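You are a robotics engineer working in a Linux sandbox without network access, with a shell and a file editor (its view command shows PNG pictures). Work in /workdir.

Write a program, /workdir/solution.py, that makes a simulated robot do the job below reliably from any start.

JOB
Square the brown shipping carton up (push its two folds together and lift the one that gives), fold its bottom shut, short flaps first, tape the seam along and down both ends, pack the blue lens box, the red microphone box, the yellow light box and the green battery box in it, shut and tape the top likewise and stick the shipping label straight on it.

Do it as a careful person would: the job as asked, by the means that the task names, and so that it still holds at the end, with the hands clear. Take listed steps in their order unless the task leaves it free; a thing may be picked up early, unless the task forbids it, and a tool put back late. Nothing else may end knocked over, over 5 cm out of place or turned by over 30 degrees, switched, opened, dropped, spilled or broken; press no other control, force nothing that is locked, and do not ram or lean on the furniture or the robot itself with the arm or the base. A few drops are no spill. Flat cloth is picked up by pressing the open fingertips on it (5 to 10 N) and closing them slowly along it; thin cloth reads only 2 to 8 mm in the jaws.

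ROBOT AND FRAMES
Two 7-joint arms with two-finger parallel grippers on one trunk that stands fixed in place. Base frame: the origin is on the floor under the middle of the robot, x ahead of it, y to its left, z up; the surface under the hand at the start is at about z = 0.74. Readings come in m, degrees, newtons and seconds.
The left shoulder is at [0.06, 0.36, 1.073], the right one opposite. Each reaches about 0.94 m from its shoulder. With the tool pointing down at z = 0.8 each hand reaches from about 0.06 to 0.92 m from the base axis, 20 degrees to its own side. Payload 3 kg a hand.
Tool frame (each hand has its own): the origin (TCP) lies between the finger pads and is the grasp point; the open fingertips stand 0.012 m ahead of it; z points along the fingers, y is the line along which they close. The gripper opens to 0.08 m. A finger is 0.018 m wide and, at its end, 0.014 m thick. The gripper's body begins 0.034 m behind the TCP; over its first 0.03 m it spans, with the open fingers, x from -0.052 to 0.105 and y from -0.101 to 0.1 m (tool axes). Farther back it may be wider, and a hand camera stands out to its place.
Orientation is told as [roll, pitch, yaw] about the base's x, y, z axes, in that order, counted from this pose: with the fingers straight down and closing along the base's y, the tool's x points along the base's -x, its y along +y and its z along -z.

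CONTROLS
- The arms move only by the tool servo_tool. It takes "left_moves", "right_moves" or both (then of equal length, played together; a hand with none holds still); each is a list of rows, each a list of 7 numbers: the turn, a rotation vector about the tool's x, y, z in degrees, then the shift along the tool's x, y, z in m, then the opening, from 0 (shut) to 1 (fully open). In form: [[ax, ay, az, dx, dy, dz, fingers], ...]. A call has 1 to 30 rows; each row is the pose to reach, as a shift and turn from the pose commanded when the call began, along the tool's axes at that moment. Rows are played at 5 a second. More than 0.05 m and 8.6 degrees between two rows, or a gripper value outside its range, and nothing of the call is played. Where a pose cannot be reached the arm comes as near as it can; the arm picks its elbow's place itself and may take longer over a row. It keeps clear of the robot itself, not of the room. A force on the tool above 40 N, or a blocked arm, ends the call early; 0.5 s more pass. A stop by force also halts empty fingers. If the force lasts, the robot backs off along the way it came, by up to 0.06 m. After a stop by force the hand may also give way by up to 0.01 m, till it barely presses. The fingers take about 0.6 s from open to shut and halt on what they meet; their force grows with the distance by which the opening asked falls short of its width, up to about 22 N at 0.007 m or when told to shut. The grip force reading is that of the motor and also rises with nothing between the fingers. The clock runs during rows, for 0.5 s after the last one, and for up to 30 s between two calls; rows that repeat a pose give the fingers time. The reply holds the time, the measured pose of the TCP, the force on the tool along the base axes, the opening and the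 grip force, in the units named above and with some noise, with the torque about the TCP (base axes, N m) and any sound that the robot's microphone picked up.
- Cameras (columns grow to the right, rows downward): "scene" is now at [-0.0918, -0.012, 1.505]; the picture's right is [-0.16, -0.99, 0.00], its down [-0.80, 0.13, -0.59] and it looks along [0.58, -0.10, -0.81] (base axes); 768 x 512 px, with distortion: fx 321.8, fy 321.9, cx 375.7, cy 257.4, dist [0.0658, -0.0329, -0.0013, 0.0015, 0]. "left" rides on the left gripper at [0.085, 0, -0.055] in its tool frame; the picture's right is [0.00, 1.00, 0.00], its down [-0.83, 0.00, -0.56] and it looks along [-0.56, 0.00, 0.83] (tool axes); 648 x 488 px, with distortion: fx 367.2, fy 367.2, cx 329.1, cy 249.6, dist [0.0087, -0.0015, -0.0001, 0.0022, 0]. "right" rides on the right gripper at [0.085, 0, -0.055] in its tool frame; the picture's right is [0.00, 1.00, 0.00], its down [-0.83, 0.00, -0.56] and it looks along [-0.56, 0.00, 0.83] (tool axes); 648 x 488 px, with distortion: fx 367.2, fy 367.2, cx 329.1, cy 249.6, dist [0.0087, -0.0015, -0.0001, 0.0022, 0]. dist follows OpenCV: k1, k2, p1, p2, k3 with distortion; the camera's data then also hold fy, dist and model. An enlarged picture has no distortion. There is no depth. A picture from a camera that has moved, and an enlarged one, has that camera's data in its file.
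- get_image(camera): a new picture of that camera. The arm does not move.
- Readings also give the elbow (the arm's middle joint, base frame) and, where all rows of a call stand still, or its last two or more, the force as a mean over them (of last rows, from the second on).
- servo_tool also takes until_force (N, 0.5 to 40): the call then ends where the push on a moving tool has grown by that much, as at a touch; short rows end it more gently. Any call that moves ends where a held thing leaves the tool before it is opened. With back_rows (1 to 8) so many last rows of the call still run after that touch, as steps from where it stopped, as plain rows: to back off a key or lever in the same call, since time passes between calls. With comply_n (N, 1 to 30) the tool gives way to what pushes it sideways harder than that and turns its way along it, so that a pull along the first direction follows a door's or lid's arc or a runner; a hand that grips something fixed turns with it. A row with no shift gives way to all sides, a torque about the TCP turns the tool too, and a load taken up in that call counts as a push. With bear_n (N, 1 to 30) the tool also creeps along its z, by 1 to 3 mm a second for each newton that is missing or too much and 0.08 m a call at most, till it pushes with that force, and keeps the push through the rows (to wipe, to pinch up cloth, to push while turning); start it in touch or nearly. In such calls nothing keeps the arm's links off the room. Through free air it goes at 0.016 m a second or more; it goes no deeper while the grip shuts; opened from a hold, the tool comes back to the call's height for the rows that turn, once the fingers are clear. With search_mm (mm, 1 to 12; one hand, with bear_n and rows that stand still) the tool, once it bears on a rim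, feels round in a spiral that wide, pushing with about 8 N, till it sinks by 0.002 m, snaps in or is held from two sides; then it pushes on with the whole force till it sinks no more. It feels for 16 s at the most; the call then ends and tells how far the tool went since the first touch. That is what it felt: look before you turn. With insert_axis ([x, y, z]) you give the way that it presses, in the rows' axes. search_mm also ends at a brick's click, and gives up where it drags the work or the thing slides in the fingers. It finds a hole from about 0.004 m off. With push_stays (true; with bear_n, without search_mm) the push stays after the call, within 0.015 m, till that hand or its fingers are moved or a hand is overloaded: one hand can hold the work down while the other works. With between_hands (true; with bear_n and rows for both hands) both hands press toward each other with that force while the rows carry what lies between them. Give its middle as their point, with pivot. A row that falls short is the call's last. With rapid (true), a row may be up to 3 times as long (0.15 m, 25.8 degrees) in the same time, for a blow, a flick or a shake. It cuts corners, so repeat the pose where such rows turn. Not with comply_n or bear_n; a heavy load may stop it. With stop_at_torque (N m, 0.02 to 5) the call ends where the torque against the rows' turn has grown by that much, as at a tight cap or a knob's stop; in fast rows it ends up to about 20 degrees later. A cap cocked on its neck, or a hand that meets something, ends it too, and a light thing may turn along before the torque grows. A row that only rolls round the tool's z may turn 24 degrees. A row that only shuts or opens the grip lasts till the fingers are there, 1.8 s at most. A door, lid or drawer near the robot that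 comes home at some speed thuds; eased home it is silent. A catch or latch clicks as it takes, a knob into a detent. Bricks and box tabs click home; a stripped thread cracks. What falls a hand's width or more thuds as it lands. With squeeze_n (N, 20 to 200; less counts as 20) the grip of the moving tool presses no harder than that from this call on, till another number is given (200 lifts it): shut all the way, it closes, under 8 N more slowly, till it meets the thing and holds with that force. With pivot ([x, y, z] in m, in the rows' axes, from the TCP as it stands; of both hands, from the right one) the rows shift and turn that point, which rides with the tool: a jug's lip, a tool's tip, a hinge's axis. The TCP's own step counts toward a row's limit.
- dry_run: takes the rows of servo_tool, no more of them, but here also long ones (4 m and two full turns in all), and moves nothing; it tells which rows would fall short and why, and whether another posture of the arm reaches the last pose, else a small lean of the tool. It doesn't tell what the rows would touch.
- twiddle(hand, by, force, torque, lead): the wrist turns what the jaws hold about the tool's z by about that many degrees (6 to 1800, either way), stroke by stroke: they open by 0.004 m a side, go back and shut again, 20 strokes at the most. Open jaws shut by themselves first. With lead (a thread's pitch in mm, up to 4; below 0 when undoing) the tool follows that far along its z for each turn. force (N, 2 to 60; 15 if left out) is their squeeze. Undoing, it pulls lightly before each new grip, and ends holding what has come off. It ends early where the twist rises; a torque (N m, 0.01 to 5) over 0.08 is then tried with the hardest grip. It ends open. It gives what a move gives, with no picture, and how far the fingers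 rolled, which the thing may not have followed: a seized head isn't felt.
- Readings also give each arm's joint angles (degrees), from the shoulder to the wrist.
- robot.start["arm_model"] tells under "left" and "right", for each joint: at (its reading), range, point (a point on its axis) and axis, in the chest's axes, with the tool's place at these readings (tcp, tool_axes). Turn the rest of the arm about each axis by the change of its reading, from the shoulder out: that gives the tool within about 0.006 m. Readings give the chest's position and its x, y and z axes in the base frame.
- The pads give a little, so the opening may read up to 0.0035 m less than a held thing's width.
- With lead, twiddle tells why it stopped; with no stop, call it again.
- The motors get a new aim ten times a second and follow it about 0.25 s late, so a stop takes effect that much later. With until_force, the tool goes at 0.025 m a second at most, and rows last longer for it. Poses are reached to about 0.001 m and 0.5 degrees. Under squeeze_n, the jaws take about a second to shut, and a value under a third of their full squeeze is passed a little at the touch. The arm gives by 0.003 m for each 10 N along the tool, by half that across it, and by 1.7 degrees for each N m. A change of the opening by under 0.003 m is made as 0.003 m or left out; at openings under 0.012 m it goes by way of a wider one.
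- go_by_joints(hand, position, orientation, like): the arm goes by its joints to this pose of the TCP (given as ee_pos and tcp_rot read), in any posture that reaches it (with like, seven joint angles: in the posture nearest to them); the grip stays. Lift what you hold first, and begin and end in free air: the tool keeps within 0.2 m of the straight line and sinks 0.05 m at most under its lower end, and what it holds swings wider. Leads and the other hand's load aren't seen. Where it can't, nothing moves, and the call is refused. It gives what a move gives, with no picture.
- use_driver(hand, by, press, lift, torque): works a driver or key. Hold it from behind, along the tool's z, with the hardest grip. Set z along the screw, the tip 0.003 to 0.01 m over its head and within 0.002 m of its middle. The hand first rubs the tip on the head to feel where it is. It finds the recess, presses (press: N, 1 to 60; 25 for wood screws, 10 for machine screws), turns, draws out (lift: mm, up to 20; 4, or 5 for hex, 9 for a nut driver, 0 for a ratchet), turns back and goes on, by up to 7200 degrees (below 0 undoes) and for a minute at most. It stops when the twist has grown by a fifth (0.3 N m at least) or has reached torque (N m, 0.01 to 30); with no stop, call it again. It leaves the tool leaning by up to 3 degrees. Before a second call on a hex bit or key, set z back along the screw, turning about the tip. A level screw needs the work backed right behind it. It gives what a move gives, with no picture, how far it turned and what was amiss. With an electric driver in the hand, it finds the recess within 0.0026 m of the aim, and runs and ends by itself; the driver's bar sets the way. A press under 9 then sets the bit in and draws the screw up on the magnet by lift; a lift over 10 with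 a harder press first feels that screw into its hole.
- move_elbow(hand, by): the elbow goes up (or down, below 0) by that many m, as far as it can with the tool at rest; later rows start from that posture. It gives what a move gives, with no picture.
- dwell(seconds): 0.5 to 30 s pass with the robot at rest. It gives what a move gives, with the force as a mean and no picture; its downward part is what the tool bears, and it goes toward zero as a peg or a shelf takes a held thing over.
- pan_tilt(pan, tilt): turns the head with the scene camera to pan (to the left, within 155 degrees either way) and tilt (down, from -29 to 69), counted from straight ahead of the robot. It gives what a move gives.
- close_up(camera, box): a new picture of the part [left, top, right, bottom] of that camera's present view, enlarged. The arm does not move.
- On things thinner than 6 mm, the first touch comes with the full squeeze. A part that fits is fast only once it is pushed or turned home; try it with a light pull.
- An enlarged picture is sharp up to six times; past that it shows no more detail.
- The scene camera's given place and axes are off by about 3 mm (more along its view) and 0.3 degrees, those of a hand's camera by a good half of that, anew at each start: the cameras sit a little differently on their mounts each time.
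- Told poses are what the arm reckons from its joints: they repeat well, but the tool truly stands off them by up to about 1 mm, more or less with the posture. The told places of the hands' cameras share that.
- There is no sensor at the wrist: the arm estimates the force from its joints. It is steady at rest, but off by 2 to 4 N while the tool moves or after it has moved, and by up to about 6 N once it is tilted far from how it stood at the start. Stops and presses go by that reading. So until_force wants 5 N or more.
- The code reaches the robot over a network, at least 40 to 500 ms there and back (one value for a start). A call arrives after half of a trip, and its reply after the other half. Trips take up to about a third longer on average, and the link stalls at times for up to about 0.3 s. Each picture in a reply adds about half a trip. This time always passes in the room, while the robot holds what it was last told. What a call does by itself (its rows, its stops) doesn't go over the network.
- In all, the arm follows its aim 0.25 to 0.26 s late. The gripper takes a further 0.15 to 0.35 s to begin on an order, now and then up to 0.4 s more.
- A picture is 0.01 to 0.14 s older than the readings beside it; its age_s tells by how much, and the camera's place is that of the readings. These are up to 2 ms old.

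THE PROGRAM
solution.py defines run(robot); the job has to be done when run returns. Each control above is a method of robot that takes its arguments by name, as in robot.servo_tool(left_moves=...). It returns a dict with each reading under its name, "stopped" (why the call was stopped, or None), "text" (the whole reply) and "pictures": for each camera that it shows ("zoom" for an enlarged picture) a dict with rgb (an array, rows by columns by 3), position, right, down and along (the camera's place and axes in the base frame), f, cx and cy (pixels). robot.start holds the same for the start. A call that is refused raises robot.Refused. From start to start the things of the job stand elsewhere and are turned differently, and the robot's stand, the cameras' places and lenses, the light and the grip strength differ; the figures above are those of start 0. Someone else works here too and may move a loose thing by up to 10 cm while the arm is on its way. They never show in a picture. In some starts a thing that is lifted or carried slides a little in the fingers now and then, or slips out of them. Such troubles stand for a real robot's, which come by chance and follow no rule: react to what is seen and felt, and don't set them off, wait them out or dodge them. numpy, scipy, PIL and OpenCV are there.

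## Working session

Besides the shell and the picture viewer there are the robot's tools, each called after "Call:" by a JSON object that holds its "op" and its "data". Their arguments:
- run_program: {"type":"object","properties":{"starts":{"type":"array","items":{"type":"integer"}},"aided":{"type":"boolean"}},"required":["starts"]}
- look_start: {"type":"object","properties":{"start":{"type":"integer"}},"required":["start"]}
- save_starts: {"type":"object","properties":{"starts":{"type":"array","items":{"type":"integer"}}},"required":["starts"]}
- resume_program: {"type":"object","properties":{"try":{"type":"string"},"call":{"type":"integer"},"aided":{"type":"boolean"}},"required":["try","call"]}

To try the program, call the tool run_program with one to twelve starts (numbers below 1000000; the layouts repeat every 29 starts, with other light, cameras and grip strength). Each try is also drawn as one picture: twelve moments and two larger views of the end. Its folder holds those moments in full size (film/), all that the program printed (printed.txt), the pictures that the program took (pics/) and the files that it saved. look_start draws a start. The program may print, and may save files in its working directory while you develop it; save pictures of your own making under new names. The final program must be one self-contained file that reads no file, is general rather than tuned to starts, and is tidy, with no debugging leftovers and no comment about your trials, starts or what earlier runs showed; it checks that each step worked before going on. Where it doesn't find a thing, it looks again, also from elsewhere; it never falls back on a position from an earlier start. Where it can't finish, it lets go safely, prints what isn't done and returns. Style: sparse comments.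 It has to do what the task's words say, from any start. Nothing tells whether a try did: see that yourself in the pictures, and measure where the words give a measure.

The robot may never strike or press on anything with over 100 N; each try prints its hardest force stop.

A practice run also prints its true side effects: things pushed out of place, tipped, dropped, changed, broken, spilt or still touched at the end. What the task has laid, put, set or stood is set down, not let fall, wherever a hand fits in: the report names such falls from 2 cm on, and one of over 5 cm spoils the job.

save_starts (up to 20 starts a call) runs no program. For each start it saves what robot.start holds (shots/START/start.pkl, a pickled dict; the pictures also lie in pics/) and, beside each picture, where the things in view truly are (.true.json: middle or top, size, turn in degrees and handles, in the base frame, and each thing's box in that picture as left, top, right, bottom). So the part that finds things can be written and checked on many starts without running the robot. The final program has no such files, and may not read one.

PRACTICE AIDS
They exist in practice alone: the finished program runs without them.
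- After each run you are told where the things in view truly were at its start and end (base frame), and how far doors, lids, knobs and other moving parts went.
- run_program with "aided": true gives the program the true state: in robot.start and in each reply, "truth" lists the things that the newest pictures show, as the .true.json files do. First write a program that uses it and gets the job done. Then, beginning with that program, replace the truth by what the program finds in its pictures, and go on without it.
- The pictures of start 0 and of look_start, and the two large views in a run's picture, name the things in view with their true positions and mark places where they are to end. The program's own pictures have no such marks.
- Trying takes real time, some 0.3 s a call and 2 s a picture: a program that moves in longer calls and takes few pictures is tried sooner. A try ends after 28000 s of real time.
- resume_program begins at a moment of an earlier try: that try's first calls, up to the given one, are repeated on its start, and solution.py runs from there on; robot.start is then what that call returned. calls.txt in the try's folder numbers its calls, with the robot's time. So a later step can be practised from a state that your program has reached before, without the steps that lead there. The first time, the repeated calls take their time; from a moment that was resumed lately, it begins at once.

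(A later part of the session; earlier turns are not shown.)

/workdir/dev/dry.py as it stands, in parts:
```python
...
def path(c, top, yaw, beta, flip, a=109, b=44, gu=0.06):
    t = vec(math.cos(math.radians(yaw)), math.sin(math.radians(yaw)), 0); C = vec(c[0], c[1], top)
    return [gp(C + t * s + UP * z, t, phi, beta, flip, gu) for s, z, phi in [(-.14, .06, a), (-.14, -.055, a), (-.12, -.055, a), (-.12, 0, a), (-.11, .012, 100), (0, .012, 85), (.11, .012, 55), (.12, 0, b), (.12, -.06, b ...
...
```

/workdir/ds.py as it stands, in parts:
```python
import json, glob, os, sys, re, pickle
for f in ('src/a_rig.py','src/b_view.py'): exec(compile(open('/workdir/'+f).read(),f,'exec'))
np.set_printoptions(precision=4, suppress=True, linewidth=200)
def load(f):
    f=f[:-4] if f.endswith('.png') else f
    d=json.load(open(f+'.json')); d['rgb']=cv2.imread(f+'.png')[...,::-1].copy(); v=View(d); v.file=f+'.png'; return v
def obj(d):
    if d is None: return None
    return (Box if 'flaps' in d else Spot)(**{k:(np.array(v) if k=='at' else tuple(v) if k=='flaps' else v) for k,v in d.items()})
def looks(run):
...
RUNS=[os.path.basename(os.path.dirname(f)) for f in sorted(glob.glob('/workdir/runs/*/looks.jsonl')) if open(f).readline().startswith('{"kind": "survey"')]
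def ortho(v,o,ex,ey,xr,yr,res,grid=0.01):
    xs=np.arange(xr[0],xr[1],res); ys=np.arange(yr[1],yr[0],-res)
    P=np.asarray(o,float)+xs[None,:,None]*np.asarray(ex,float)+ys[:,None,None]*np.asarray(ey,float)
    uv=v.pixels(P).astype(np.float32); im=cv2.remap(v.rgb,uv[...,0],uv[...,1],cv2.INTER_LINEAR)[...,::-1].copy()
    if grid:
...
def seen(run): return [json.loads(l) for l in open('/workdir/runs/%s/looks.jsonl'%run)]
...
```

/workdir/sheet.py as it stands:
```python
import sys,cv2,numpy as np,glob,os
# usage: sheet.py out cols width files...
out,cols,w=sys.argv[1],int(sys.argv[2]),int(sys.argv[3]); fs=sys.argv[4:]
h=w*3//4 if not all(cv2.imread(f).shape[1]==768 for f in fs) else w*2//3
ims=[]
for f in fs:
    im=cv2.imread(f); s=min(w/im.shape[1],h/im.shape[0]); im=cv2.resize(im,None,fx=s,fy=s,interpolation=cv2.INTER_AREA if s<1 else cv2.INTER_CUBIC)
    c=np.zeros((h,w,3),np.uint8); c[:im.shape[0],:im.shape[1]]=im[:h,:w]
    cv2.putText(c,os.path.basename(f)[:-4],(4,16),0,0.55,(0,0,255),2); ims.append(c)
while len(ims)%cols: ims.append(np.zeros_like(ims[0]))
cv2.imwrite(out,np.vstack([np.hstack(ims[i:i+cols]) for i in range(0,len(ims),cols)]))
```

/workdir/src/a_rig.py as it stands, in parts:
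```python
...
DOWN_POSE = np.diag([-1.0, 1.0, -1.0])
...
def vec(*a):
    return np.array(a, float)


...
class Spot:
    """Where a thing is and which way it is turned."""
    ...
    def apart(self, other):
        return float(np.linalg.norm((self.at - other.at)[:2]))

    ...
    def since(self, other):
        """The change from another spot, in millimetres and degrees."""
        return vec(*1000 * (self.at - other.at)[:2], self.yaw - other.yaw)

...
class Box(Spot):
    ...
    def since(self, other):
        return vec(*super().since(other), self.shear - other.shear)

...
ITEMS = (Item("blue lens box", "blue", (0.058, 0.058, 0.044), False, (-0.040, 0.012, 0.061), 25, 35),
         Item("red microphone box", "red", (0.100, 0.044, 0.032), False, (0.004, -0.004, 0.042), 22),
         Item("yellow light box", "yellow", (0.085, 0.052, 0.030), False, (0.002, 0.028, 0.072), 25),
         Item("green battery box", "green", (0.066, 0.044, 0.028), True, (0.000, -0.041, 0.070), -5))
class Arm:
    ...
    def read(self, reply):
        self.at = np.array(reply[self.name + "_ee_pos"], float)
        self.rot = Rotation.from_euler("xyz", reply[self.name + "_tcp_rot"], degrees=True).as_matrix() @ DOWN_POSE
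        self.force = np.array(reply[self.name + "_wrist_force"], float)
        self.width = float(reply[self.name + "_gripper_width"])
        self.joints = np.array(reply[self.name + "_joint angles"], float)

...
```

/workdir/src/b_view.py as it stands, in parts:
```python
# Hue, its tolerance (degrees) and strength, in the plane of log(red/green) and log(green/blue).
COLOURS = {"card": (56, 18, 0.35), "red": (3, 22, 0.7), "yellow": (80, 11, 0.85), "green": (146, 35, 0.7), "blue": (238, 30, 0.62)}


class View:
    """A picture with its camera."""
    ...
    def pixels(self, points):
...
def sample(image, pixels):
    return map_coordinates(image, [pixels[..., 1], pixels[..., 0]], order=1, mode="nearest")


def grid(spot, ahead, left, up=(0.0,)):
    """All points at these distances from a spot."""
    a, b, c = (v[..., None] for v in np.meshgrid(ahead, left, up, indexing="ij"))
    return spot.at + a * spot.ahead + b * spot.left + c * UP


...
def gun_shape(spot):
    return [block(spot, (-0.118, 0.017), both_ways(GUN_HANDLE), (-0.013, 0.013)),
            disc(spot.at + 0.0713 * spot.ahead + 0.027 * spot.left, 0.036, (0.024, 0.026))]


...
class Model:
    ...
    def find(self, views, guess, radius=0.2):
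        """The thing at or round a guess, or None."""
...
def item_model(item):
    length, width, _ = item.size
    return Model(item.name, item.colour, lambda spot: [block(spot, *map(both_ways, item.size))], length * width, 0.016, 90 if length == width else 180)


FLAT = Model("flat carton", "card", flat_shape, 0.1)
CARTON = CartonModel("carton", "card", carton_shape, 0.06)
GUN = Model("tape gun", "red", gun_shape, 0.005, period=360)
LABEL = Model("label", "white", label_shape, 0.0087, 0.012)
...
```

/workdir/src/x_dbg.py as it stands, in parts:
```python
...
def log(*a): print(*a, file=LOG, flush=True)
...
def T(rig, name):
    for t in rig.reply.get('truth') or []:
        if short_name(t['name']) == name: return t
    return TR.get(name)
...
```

```bash
cd /workdir && python3 sheet.py v/t.png 2 1300 runs/049_start63/pics/132_left.png runs/049_start63/pics/135_right.png; ls runs/049_start63/pics | tr '\n' ' '
```

```text
000_left.json 000_left.png 000_right.json 000_right.png 000_scene.json 000_scene.png 005_scene.json 005_scene.png 006_zoom.json 006_zoom.png 010_right.json 010_right.png 012_left.json 012_left.png 013_right.json 013_right.png 026_left.json 026_left.png 027_right.json 027_right.png 051_left.json 051_left.png 052_right.json 052_right.png 062_left.json 062_left.png 063_right.json 063_right.png 070_left.json 070_left.png 071_right.json 071_right.png 082_left.json 082_left.png 083_right.json 083_right.png 087_right.json 087_right.png 089_right.json 089_right.png 128_left.json 128_left.png 129_right.json 129_right.png 132_left.json 132_left.png 135_right.json 135_right.png 140_left.json 140_left.png 141_right.json 141_right.png 144_right.json 144_right.png 146_right.json 146_right.png 183_left.json 183_left.png 184_right.json 184_right.png 186_left.json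 186_left.png 189_right.json 189_right.png 194_left.json 194_left.png 195_right.json 195_right.png 198_right.json 198_right.png 200_right.json 200_right.png 236_left.json 236_left.png 237_right.json 237_right.png 239_left.json 239_left.png 242_right.json 242_right.png 
```

View /workdir/v/t.png

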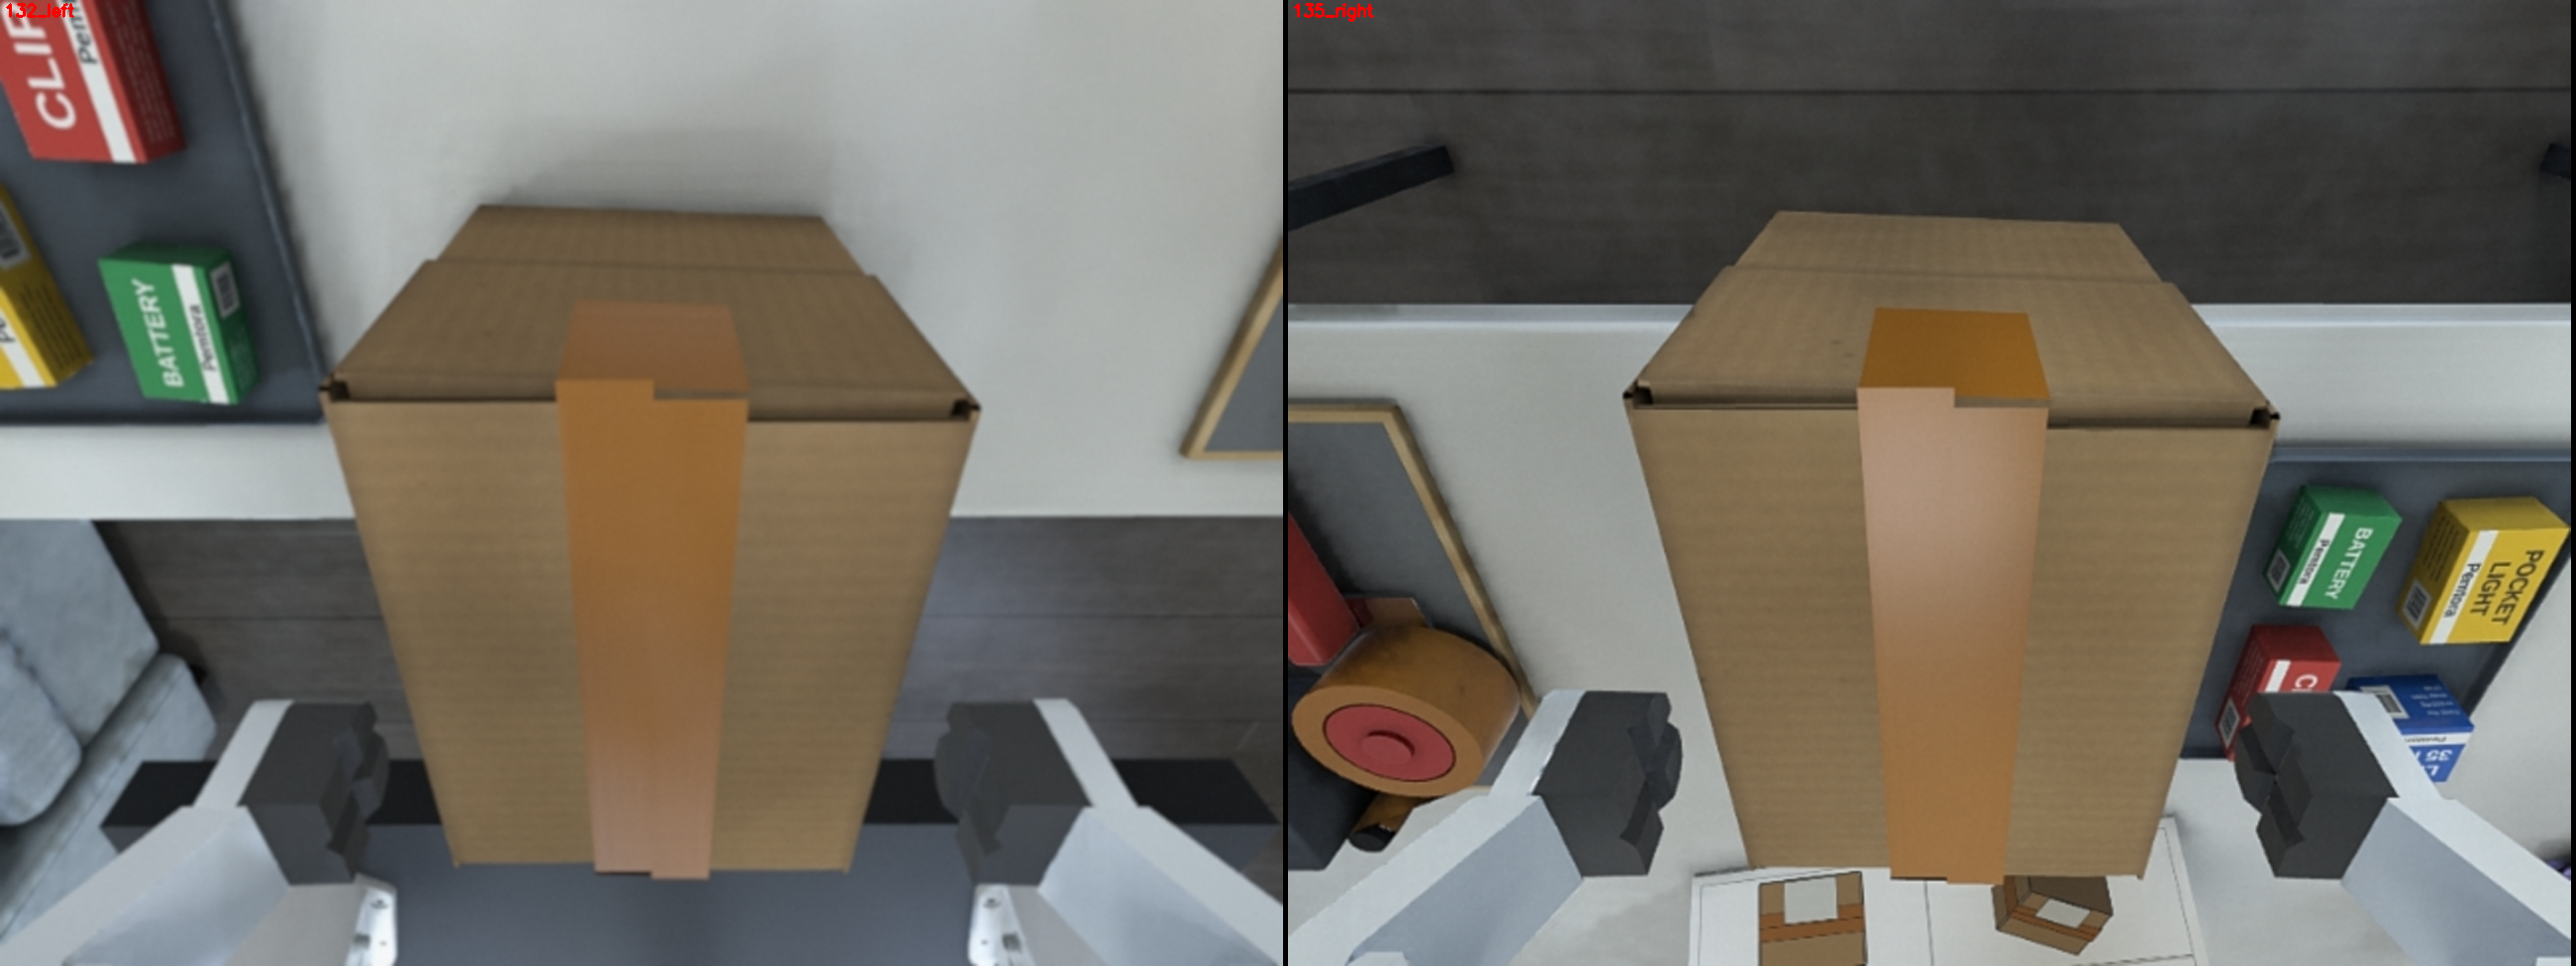

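```bash
cd /workdir && grep -h "SEE tape gun" runs/04[789]*/log.txt | head -40; ls runs/049_start60/pics | grep png | tr '\n' ' ' | cut -c1-600; python3 - <<'E'
exec(open('/workdir/ds.py').read())
for r in RUNS:
    L=[l for l in looks(r) if 'gun' in l['kind']]
    print(r,[ (l['kind'],[os.path.basename(f) for f in l['files']]) for l in L])
E
```

```text
   SEE tape gun 0.93 from guess [-45.   1.   0.] err [-6.5  0.2  0. ] 
   SEE tape gun 0.93 from guess [ 4.  1. -0.] err [-2.8  1.4 -0.1] 
   SEE tape gun 0.82 from guess [ 0.  0. -0.] err [-2.3  1.6 -0.4] 
   SEE tape gun 0.93 from guess [ 4.  0. -1.] err [-2.6  0.3  0. ] 
   SEE tape gun 0.82 from guess [ 0.  0. -0.] err [-2.4  0.8 -0.1] 
   SEE tape gun 0.93 from guess [-2.  0. -0.] err [-2.2  1.  -0.2] 
   SEE tape gun 0.82 from guess [ 1.  0. -0.] err [-1.7  1.3 -0.4] 
   SEE tape gun 0.95 from guess [-45.  17.  -1.] err [ 1.8  1.2 -0.1] 
   SEE tape gun 0.91 from guess [-3. -0.  0.] err [-1.4  1.1  0.2] 
   SEE tape gun 0.82 from guess [ 3. -1. -0.] err [ 1.6  0.5 -0.1] 
   SEE tape gun 0.92 from guess [-2.  0.  0.] err [-1.5 -0.1  0.2] 
   SEE tape gun 0.81 from guess [ 2. -0. -0.] err [ 0.9 -0.2 -0. ] 
   SEE tape gun 0.92 from guess [-2.  1.  0.] err [-1.9  0.6  0.1] 
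   SEE tape gun 0.82 from guess [ 2. -0. -0.] err [ 0.4  0.2 -0.3] 
   SEE tape gun 0.95 from guess [-72.  29.  -0.] err [ 0.1  2.7 -0.3] 
   SEE tape gun 0.94 from guess [-5. -3. -0.] err [-4.4 -0.4 -0.3] 
   SEE tape gun 0.58 from guess [-4. -0.  1.] err [-8.1 -0.4  0.4] 
   SEE tape gun 0.92 from guess [ 29. -15.  -0.] err [ 0.3 -1.5 -0.3] 
   SEE tape gun 0.93 from guess [-2.  4.  1.] err [-1.7  3.   0.5] 
   SEE tape gun 0.83 from guess [ 2. -0. -0.] err [-0.1  2.7  0.3] 
   SEE tape gun 0.93 from guess [-1.  2.  0.] err [-1.3  2.9  0.7] 
   SEE tape gun 0.83 from guess [ 1. -0. -0.] err [-0.   2.7  0.5] 
   SEE tape gun 0.94 from guess [-1.  2.  0.] err [-0.7  3.4  0.7] 
   SEE tape gun 0.83 from guess [ 1. -0. -0.] err [0.1 2.9 0.5] 
   SEE tape gun 0.96 from guess [ 10. -20.  -1.] err [-1.  -2.4  0.4] 
   SEE tape gun 0.94 from guess [-3.  3. -0.] err [-3.6  1.   0.1] 
   SEE tape gun 0.83 from guess [-0. -0. -0.] err [-3.9  1.   0. ] 
   SEE tape gun 0.67 from guess [-74.  -2.  -2.] err [-2.  -6.5 -0.5] 
   SEE tape gun 0.94 from guess [1. 8. 0.] err [-0.9  1.  -0. ] 
   SEE tape gun 0.81 from guess [ 3. -0. -0.] err [ 1.7  0.8 -0.3] 
   SEE tape gun 0.93 from guess [-2. -0. -0.] err [-0.9  0.8 -0.3] 
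   SEE tape gun 0.81 from guess [ 2. -0. -0.] err [ 1.4  0.7 -0.6] 
000_left.png 000_right.png 000_scene.png 005_scene.png 006_zoom.png 010_right.png 012_left.png 013_right.png 023_left.png 024_right.png 048_left.png 049_right.png 059_left.png 060_right.png 067_left.png 068_right.png 079_left.png 080_right.png 084_right.png 086_right.png 128_left.png 129_right.png 134_scene.png 135_zoom.png 137_left.png 138_right.png 142_scene.png 143_zoom.png 145_left.png 146_right.png 150_scene.png 151_zoom.png 153_left.png 154_right.png 158_scene.png 159_zoom.png 162_left.png 163_right.png 167_scene.png 168_zoom.png 170_left.png 171_right.png 175_scene.png 176_zoom.png 178_
039_start30 [('gun', ['075_right.png']), ('gun', ['213_right.png'])]
039_start34 [('gun', ['074_right.png'])]
041_start30 []
041_start34 [('gun', ['074_right.png'])]
041_start35 []
041_start39 []
041_start49 []
041_start50 [('gun', ['074_right.png'])]
042_start30 [('gun', ['087_right.png'])]
042_start34 [('gun', ['083_right.png'])]
042_start47 []
042_start50 [('gun', ['085_right.png']), ('gun', ['238_right.png'])]
046_start30 [('gun', ['085_right.png'])]
046_start34 [('gun', ['082_right.png']), ('gun', ['246_right.png'])]
046_start35 [('gun', ['089_right.png']), ('gun', ['251_right.png'])]
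046_start47 [('gun', ['084_right.png']), ('gun', ['256_right.png'])]
```

```bash
cd /workdir && cat > g1.py <<'E'
exec(open('/workdir/ds.py').read())
out=[]
for run,fs in (('049_start60',('084_right','086_right')),('049_start78',None)):
    S=[s for s in seen(run) if s['kind']=='tape gun']
    t=obj(S[1]['true'])
    if fs is None:
        import glob
        al=sorted(glob.glob('runs/%s/pics/*_right.png'%run)); fs=[os.path.basename(f)[:-4] for f in al if abs(load(f).at[2]-.95)<.08 and load(f).at[1]<-.25][-4:-2]
    print(fs)
    for f in fs:
        v=load('runs/%s/pics/%s'%(run,f)); im=v.rgb[...,::-1].copy()
        for part in gun_shape(t):
            cv2.polylines(im,[cv2.convexHull(np.round(v.pixels(part)*16).astype(np.int32))],True,(0,255,0),1,shift=4)
        out.append(im)
cv2.imwrite('v/t.png',np.vstack([np.hstack(out[:2]),np.hstack(out[2:4])]))
E
python3 g1.py
```

```text
('084_right', '086_right')
['086_right', '272_right']
```

View /workdir/v/t.png

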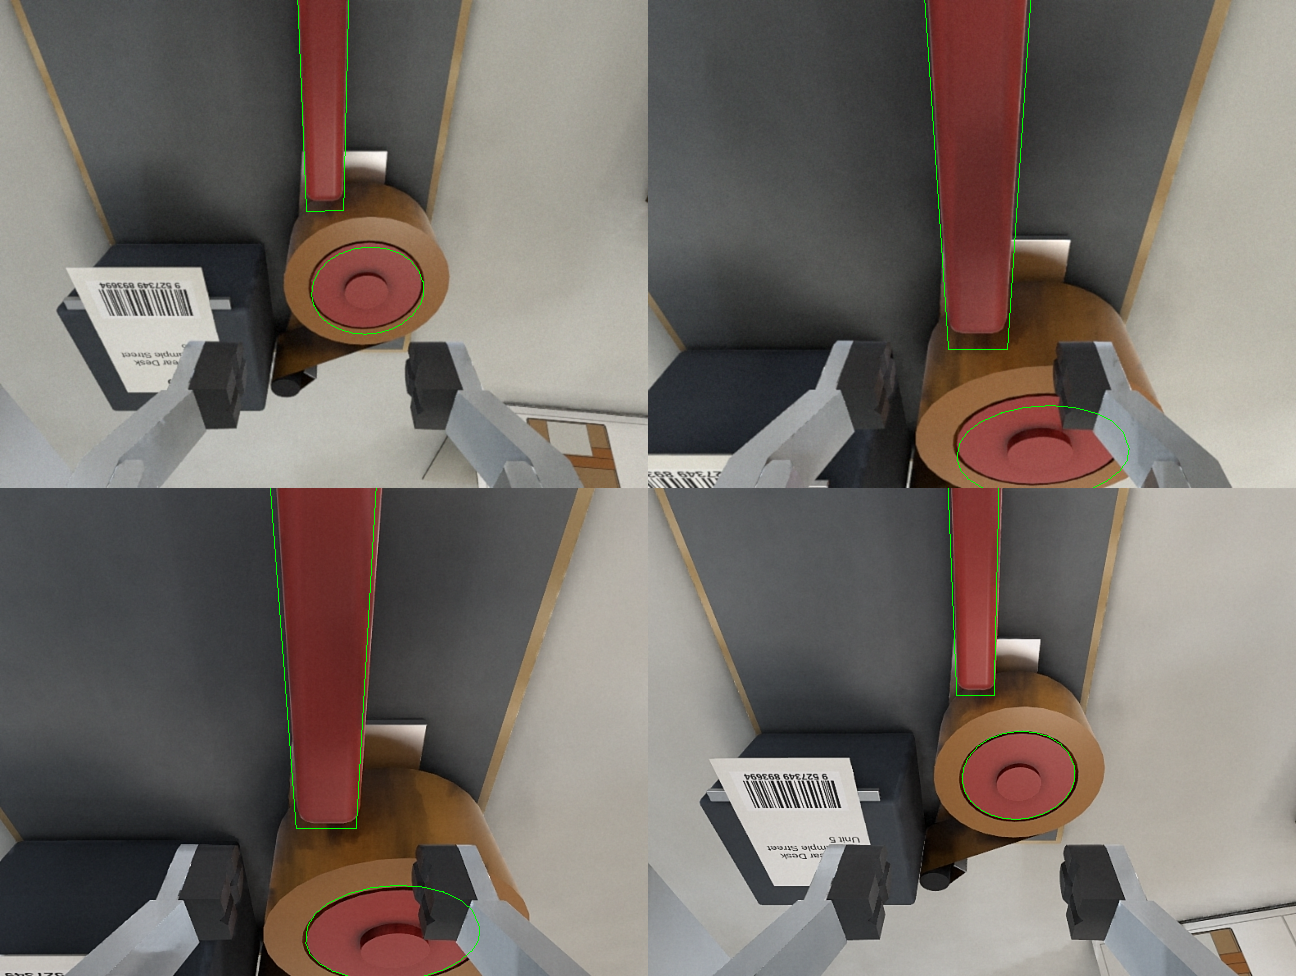

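```bash
cd /workdir && ls shots | tr '\n' ' '; cat runs/049_start60/pics/000_right.json | cut -c1-600; python3 - <<'E'
exec(open('/workdir/ds.py').read())
out=[]
for r in ('049_start60','049_start78','049_start63'):
    v=load('runs/%s/pics/000_right'%r)
    # resample on normalised coordinates
    xs=np.arange(-.75,.75,.0012); ys=np.arange(.15,.62,.0012)
    P=v.at+np.stack(np.broadcast_arrays(xs[None],ys[:,None],1),-1)@v.R.T
    uv=v.pixels(P).astype(np.float32); out.append(cv2.remap(v.rgb,uv[...,0],uv[...,1],cv2.INTER_CUBIC)[...,::-1])
cv2.imwrite('v/t.png',np.vstack(out))
E
```

```text
0 1 10 11 12 13 14 15 16 17 18 19 2 20 21 22 23 24 25 26 27 28 3 4 5 6 7 8 9 {"position": [0.3953, -0.0612, 1.0902], "right": [0.0011, 1.0, 0.0], "down": [0.8276, -0.001, 0.5612], "along": [0.5612, -0.0007, -0.8276], "f": 367.2, "cx": 329.1, "cy": 249.6, "fy": 367.2, "dist": [0.0087, -0.0015, -0.0001, 0.0022, 0], "model": "radial", "age_s": 0.094}
```

View /workdir/v/t.png

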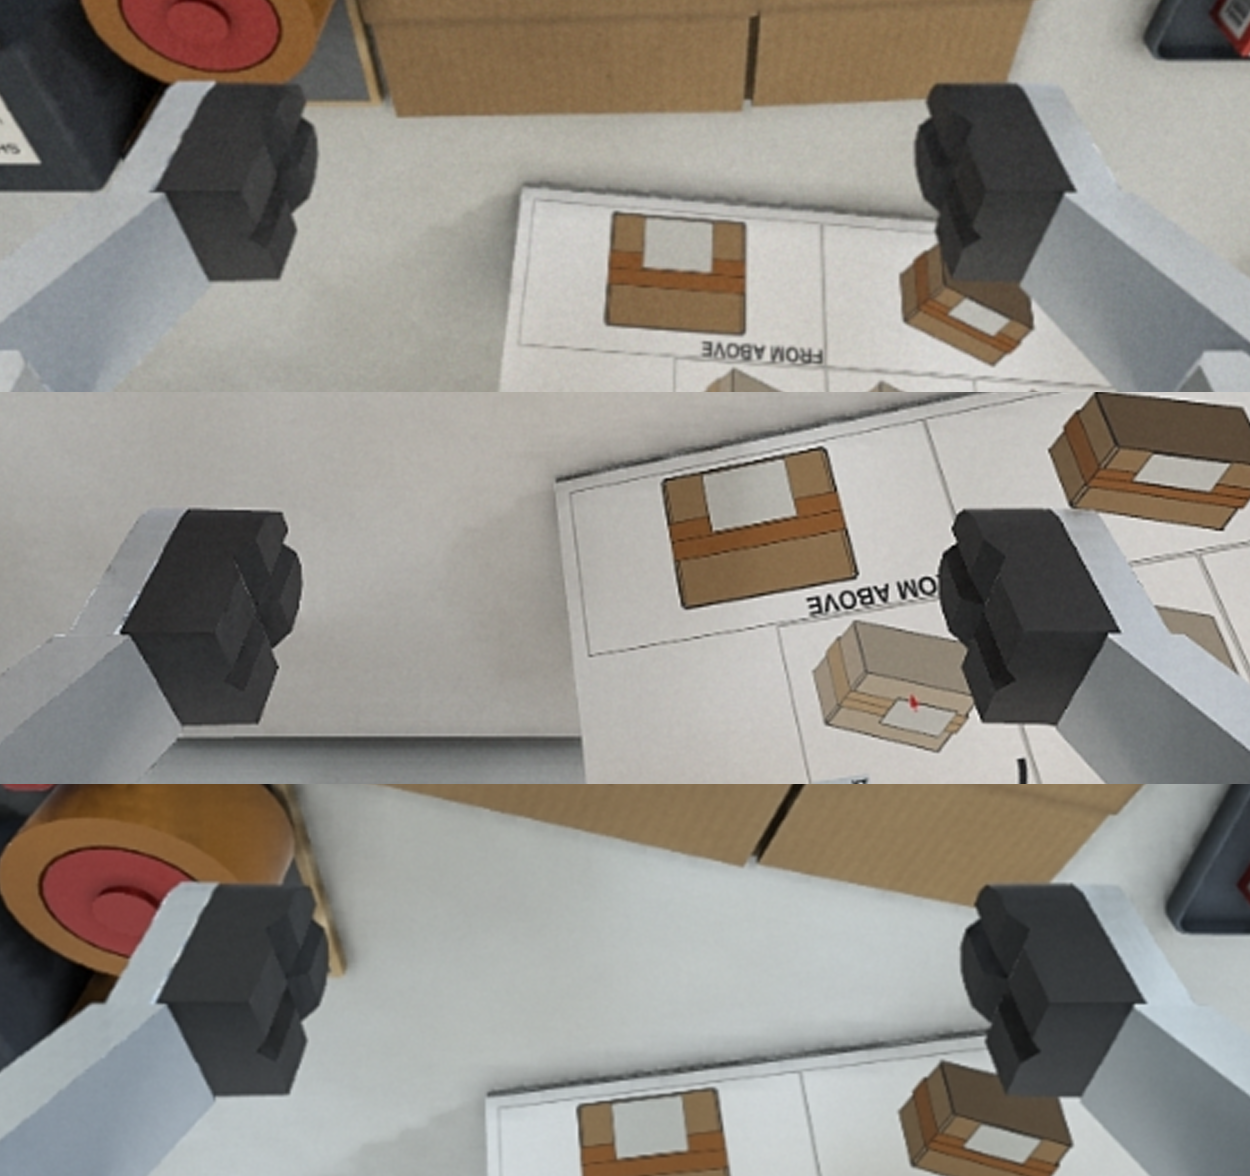

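```bash
cd /workdir && cat > g2.py <<'E'
exec(open('/workdir/ds.py').read())
S=[pickle.load(open('shots/%d/start.pkl'%i,'rb')) for i in range(29)]
def tool(s,n): return np.array(s[n+'_ee_pos']),Rotation.from_euler("xyz", s[n + "_tcp_rot"], degrees=True).as_matrix() @ DOWN_POSE
rel=[]
for s in S:
    for n in ('left','right'):
        p,R=tool(s,n); v=View(s['pictures'][n]); rel.append([*R.T@(v.at-p),*R.T@v.R[:,2],v.f[0],s[n+'_gripper_width']])
rel=np.array(rel); print(rel.mean(0),rel.std(0))
# first guess of the edge from three pictures (normalised coordinates), mean of them
pts=np.array([[(216,84),(157,191),(208,278)],[(190,511-392),(121,632-392),(181,723-392)],[(218,886-784),(158,1001-784),(215,1094-784)]],float).mean(0)
ptr=np.array([[(1024,86),(1076,191),(1021,281)],[(1056,511-392),(1121,632-392),(1057,723-392)],[(1080,886-784),(1146,1002-784),(1082,1095-784)]],float).mean(0)
p,R=tool(S[0],'right'); v=View(S[0]['pictures']['right']); C=R.T@v.R; c=R.T@(v.at-p)
for (a,b),x in zip(zip(pts,ptr),(.009,.009,-.009)):
    d=C@vec((b[0]-a[0])/2*.0012,.15+(a[1]+b[1])/2*.0012,1); print(c+d*(x-c[0])/d[0])
E
python3 g2.py
```

```text
[  0.085    0.0001  -0.0551  -0.5621  -0.       0.8271 367.2      0.08  ] [0.0006 0.0006 0.0005 0.0008 0.001  0.0006 0.     0.0001]
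[0.009  0.0495 0.0097]
[ 0.009   0.0496 -0.005 ]
[-0.009   0.049  -0.0046]
```

```bash
cd /workdir && python3 - <<'E'
s=open('src/b_view.py').read()
s=s.replace('''"blue": (238, 30, 0.62)}
''','''"blue": (238, 30, 0.62)}
# Where the dark pad of an open finger meets its light shell, in the axes of the hand's camera.
PAD_RIM = np.array([[0.0495, 0.0265, 0.0962], [0.0496, 0.0348, 0.0841], [0.0490, 0.0494, 0.0946]])
''')
s=s.replace('''def grid(spot, ahead''','''def mount_error(view):
    """How far a hand's camera stands off its told place, along its own axes, judged by where it sees the open fingers."""
    rim = np.vstack([np.linspace(a, b, 12)[1:-1] for a, b in zip(PAD_RIM, PAD_RIM[1:])])
    rim = np.vstack([rim, rim * (-1, 1, 1)])
    outward, shade, error = np.sign(rim) * (1, 0, 0), np.log(view.bright), np.zeros(3)
    for step in (0.0015, 0.0005, 0.0002):
        options = error + step * np.array(list(product(range(-4, 5), range(-4, 5), range(-8, 9))))
        shell, pad = (sample(shade, view.pixels(view.at + (rim + side * max(step, 0.0003) * outward - options[:, None]) @ view.R.T)) for side in (1, -1))
        error = options[np.argmax(np.minimum(shell - pad, 1.2).sum(1))]
    return error


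def grid(spot, ahead''')
open('src/b_view.py','w').write(s)
E
cat > g3.py <<'E'
exec(open('/workdir/ds.py').read())
import time
E=[];out=[]
for i in range(29):
    s=pickle.load(open('shots/%d/start.pkl'%i,'rb'))
    for n in ('left','right'):
        v=View(s['pictures'][n]); t=time.time(); e=mount_error(v); dt=time.time()-t; E.append(e*1000)
        im=v.rgb[...,::-1].copy()
        for sg in (1,-1): cv2.polylines(im,[np.round(v.pixels(v.at+(PAD_RIM*(sg,1,1)-e)@v.R.T)*16).astype(np.int32)],False,(0,0,255),1,shift=4)
        out.append(np.hstack([im[320:480,70:210],im[320:480,450:590]]))
E=np.array(E); print(dt,E.mean(0),E.std(0),np.abs(E).max(0))
out=out[:54]; cv2.imwrite('v/t.png',np.vstack([np.hstack(out[i:i+6]) for i in range(0,54,6)]))
E
python3 g3.py
```

```text
0.024053335189819336 [-0.0172 -0.3414 -0.5603] [0.9554 1.0482 1.7223] [2.  3.3 4.7]
```

View /workdir/v/t.png

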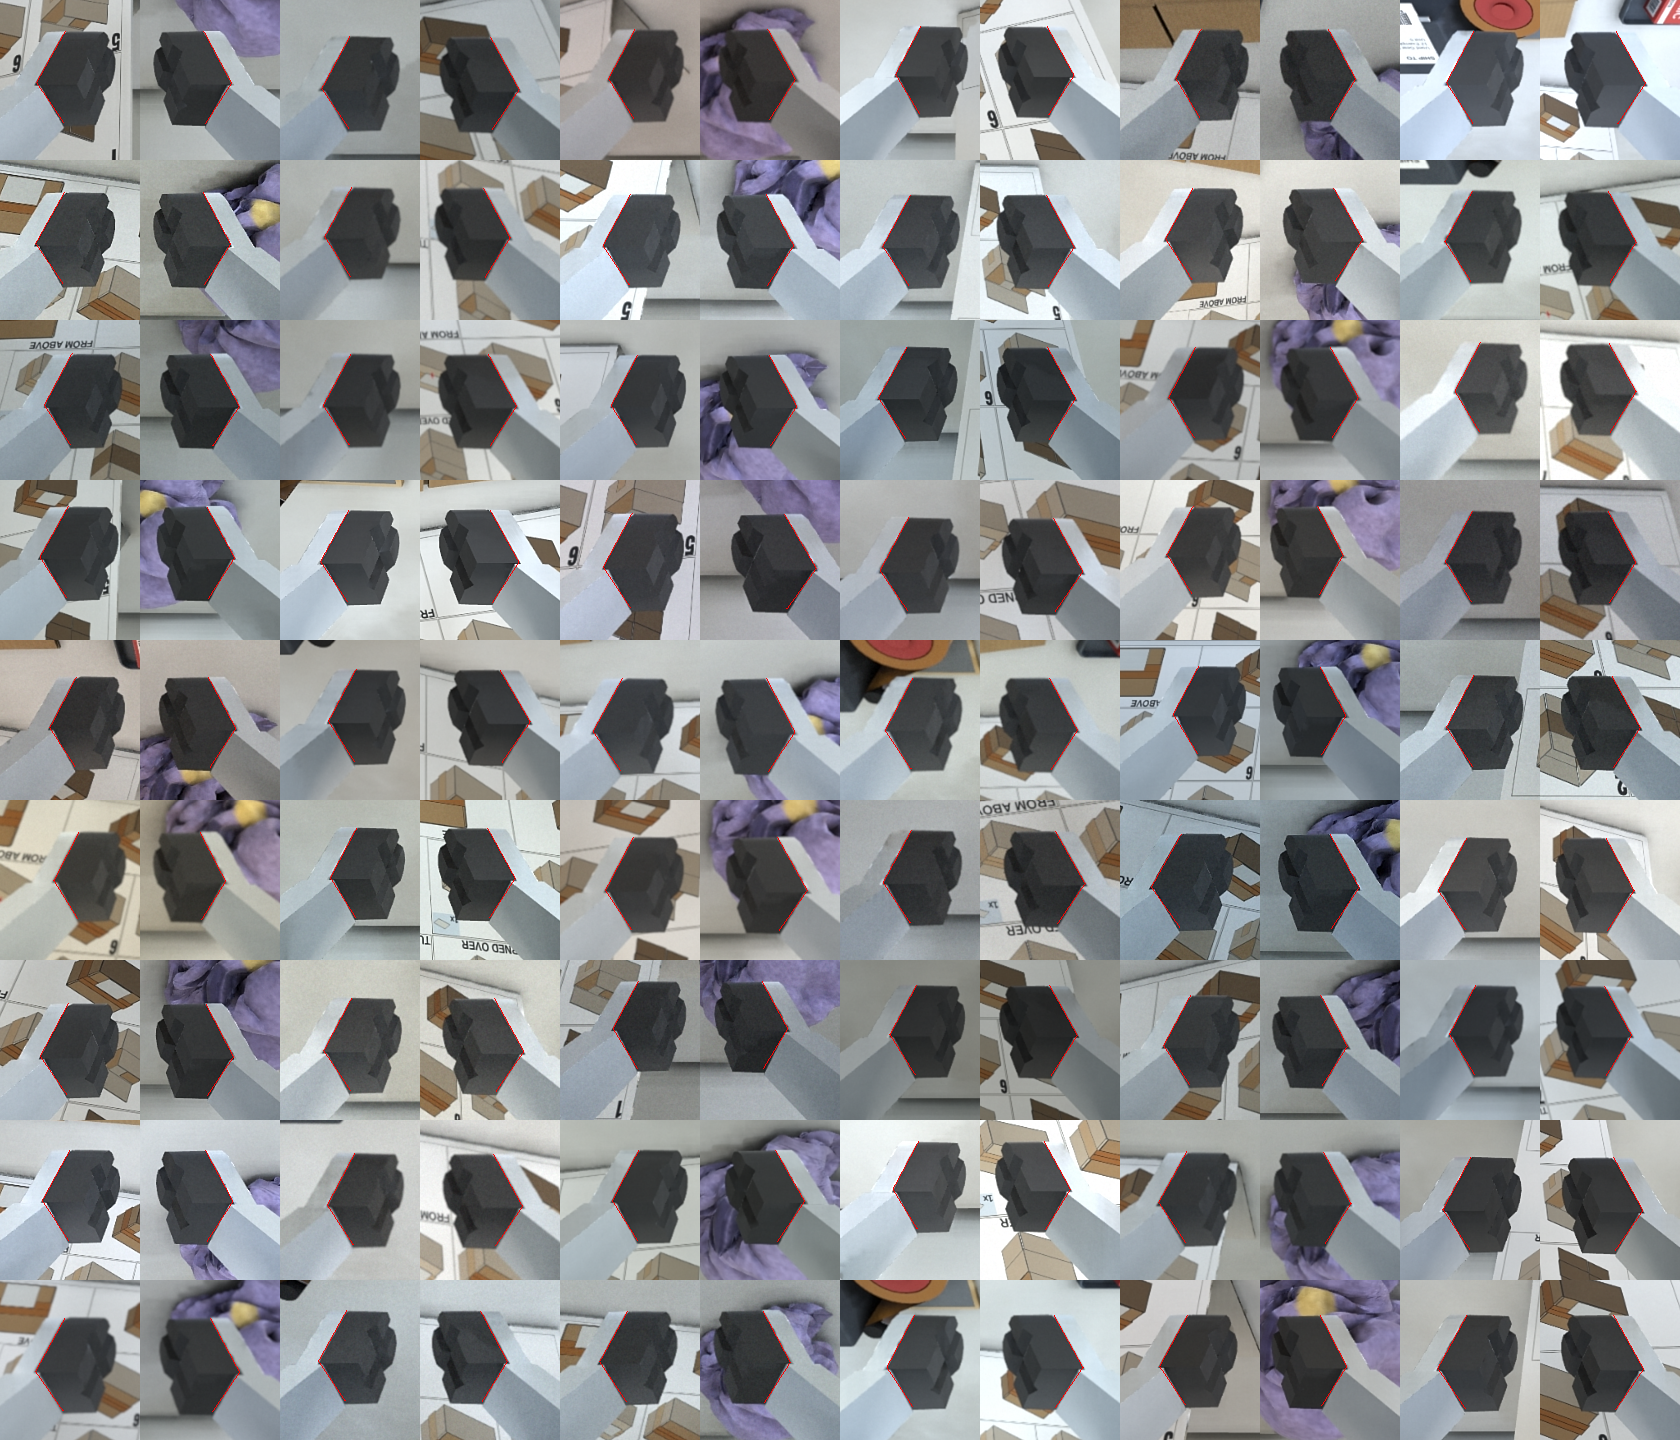

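```bash
cd /workdir && python3 - <<'E'
s=open('src/b_view.py').read()
s=s.replace("[[0.0495, 0.0265, 0.0962], [0.0496, 0.0348, 0.0841], [0.0490, 0.0494, 0.0946]]","[[0.0495, 0.0268, 0.0967], [0.0496, 0.0351, 0.0846], [0.0490, 0.0497, 0.0951]]")
open('src/b_view.py','w').write(s)
s=open('ds.py').read()
s+='''
MOUNT={}
def cload(f):
    v=load(f); run=f.split('/runs/')[-1].split('/')[0] if '/runs/' in f else f.split('/')[1]; cam=os.path.basename(f)[4:].split('.')[0]
    if cam in ('left','right'):
        if (run,cam) not in MOUNT: MOUNT[run,cam]=mount_error(load('/workdir/runs/%s/pics/000_%s'%(run,cam)))
        v.at=v.at+v.R@MOUNT[run,cam]
    return v
def looks2(run):
    """looks of runs 047 on: pictures matched by order of the log's picture calls"""
    fs=[f for f in sorted(glob.glob('/workdir/runs/%s/pics/*.png'%run)) if '/000_' not in f]
    calls=[l for l in open('/workdir/runs/%s/calls.txt'%run) if re.search('get_image|close_up',l)]
    ns=[int(re.match(r'\\s*(\\d+)',l).group(1)) for l in calls]
    m=dict(zip(ns,fs)); out=[]
    for d in seen(run):
        out.append(dict(kind=d['kind'],guess=obj(d['guess']),true=obj(d['true']),found=obj(d['found']),files=[m.get(n-OFF) for n,c in d['pics']],run=run))
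    return out
OFF=0
'''
open('ds.py','w').write(s)
E
head -12 runs/049_start60/calls.txt | cut -c1-100; head -3 runs/049_start60/looks.jsonl | grep -o '"pics.*'; grep -c 'get_image\|close_up' runs/049_start60/calls.txt; ls runs/049_start60/pics/*.png | wc -l
```

```text
1 1.3 s servo_tool
2 4.6 s servo_tool
3 6.0 s pan_tilt
4 6.2 s get_image
5 6.6 s close_up
6 10.5 s servo_tool
7 12.6 s go_by_joints
8 12.9 s get_image
9 16.1 s servo_tool
10 16.3 s get_image
11 16.8 s get_image
12 19.0 s servo_tool
"pics": [[6, ["zoom"]]]}
"pics": [[6, ["zoom"]]]}
"pics": [[6, ["zoom"]]]}
65
68
```

```bash
cd /workdir && python3 - <<'E'
s=open('ds.py').read()
i=s.index('def looks2')
s=s[:i]+'''def looks2(run):
    fs={int(os.path.basename(f)[:3]):f for f in glob.glob('/workdir/runs/%s/pics/*.png'%run)}
    return [dict(kind=d['kind'],guess=obj(d['guess']),true=obj(d['true']),found=obj(d['found']),files=[fs.get(n) for n,c in d['pics']],run=run,pics=d['pics']) for d in seen(run)]
'''
open('ds.py','w').write(s)
E
python3 - <<'E'
exec(open('/workdir/ds.py').read())
for l in looks2('049_start60')[5:14]: print(l['kind'],l['pics'],[f and os.path.basename(f) for f in l['files']])
E
grep -n 'get_image' runs/049_start60/calls.txt | head -20 | cut -d' ' -f1 | tr '\n' ' '
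```

```text
green battery box [[6, ['zoom']]] ['006_zoom.png']
label [[9, ['right']]] [None]
flat carton [[11, ['left']], [12, ['right']]] [None, '012_left.png']
flat carton [[20, ['left']], [21, ['right']]] [None, None]
carton [[38, ['left']], [39, ['right']]] [None, None]
carton [[46, ['left']], [47, ['right']]] [None, None]
carton [[52, ['left']], [53, ['right']]] [None, None]
carton [[62, ['left']], [63, ['right']]] [None, None]
tape gun [[66, ['right']]] [None]
4:4 8:8 10:10 11:11 19:19 20:20 37:37 38:38 45:45 46:46 51:51 52:52 61:61 62:62 65:65 67:67 101:101 102:102 106:106 109:109 
```

```bash
cd /workdir && python3 - <<'E'
s=open('ds.py').read()
i=s.index('def looks2')
s=s[:i]+'''def looks2(run):
    fs=[f for f in sorted(glob.glob('/workdir/runs/%s/pics/*.png'%run)) if '/000_' not in f]
    ns=[int(l.split()[0])+1 for l in open('/workdir/runs/%s/calls.txt'%run) if re.search('get_image|close_up',l)]
    fs=dict(zip(ns,fs))
    return [dict(kind=d['kind'],guess=obj(d['guess']),true=obj(d['true']),found=obj(d['found']),files=[fs.get(n) for n,c in d['pics']],run=run,pics=d['pics']) for d in seen(run)]
MODELS={m.name:m for m in [FLAT,CARTON,GUN,LABEL]+[item_model(i) for i in ITEMS]}
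'''
open('ds.py','w').write(s)
E
cat > g4.py <<'E'
exec(open('/workdir/ds.py').read())
from multiprocessing import Pool
def one(l):
    M=MODELS[l['kind']]; r=[]
    for ld in (load,cload):
        s=M.find([ld(f) for f in l['files']],l['guess']); r.append(np.append(Spot.since(s,l['true']),M.score) if s else np.full(4,np.nan))
    low = load(l['files'][0]).at[2]<.9
    return (l['kind'].split()[-1]+('-low' if low else ''),l['run'],r)
L=[l for r in sorted(glob.glob('runs/04[789]*')) for l in looks2(os.path.basename(r)) if l['true'] and l['found'] and all(l['files']) and 'zoom' not in l['files'][0] and l['kind'] in sys.argv[1:]+[l['kind']]*(len(sys.argv)==1) and l['found'].apart(l['true'])<.015]
with Pool(4) as p: R=p.map(one,L)
for k in sorted({r[0] for r in R}):
    a=np.array([r[2] for r in R if r[0]==k]); print(k,len(a))
    for i in (0,1): print('   mean',np.nanmean(a[:,i],0).round(2),'sd',np.nanstd(a[:,i],0).round(2),'max',np.nanmax(np.abs(a[:,i,:3]),0).round(1),'min score',np.nanmin(a[:,i,3]).round(2))
E
nproc; time python3 g4.py
```

```text
2Traceback (most recent call last):
  File "/workdir/g4.py", line 9, in <module>
    L=[l for r in sorted(glob.glob('runs/04[789]*')) for l in looks2(os.path.basename(r)) if l['true'] and l['found'] and all(l['files']) and 'zoom' not in l['files'][0] and l['kind'] in sys.argv[1:]+[l['kind']]*(len(sys.argv)==1) and l['found'].apart(l['true'])<.015]
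                                                              ~~~~~~^^^^^^^^^^^^^^^^^^^^^
  File "<string>", line 52, in looks2
KeyError: 'found'

real	0m0.284s
user	0m0.465s
sys	0m0.024s
```

```bash
cd /workdir && sed -i "s/runs\/04\[789\]\*/runs\/04[89]*/; s/Pool(4)/Pool(2)/" g4.py && time python3 g4.py
```

```text
box 7
   mean [ 0.39 -0.79 -0.19  0.93] sd [0.38 0.48 0.23 0.07] max [0.9 1.1 0.5] min score 0.8
   mean [ 0.56 -0.11 -0.18  0.93] sd [0.37 0.2  0.25 0.07] max [0.9 0.3 0.5] min score 0.8
box-low 1
   mean [-0.09 -0.29 -0.49  0.97] sd [0. 0. 0. 0.] max [0.1 0.3 0.5] min score 0.97
   mean [ 0.83 -0.39 -0.5   0.97] sd [0. 0. 0. 0.] max [0.8 0.4 0.5] min score 0.97
carton 59
   mean [ 0.1   0.45 -0.05  0.92] sd [1.37 1.45 0.65 0.04] max [2.8 3.6 2.5] min score 0.84
   mean [ 0.11  0.73 -0.08  0.94] sd [0.95 0.69 0.38 0.05] max [1.9 2.2 0.8] min score 0.84
gun 13
   mean [-2.01  1.24  0.12  0.93] sd [1.07 1.13 0.33 0.01] max [4.4 3.4 0.7] min score 0.91
   mean [-1.31  0.89  0.13  0.93] sd [0.87 0.44 0.31 0.01] max [2.6 1.7 0.7] min score 0.91
gun-low 13
   mean [-0.96  1.11 -0.04  0.8 ] sd [2.64 1.04 0.35 0.06] max [8.1 2.9 0.6] min score 0.58
   mean [-0.11  0.78 -0.07  0.82] sd [1.   0.45 0.33 0.01] max [1.5 1.5 0.7] min score 0.81
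label 9
   mean [0.27 0.66 0.1  0.9 ] sd [1.01 0.7  0.24 0.08] max [1.8 1.8 0.4] min score 0.73
   mean [0.4  0.64 0.08 0.91] sd [0.57 0.38 0.24 0.07] max [1.  1.4 0.5] min score 0.73
real	0m29.346s
user	0m52.919s
sys	0m0.858s
```

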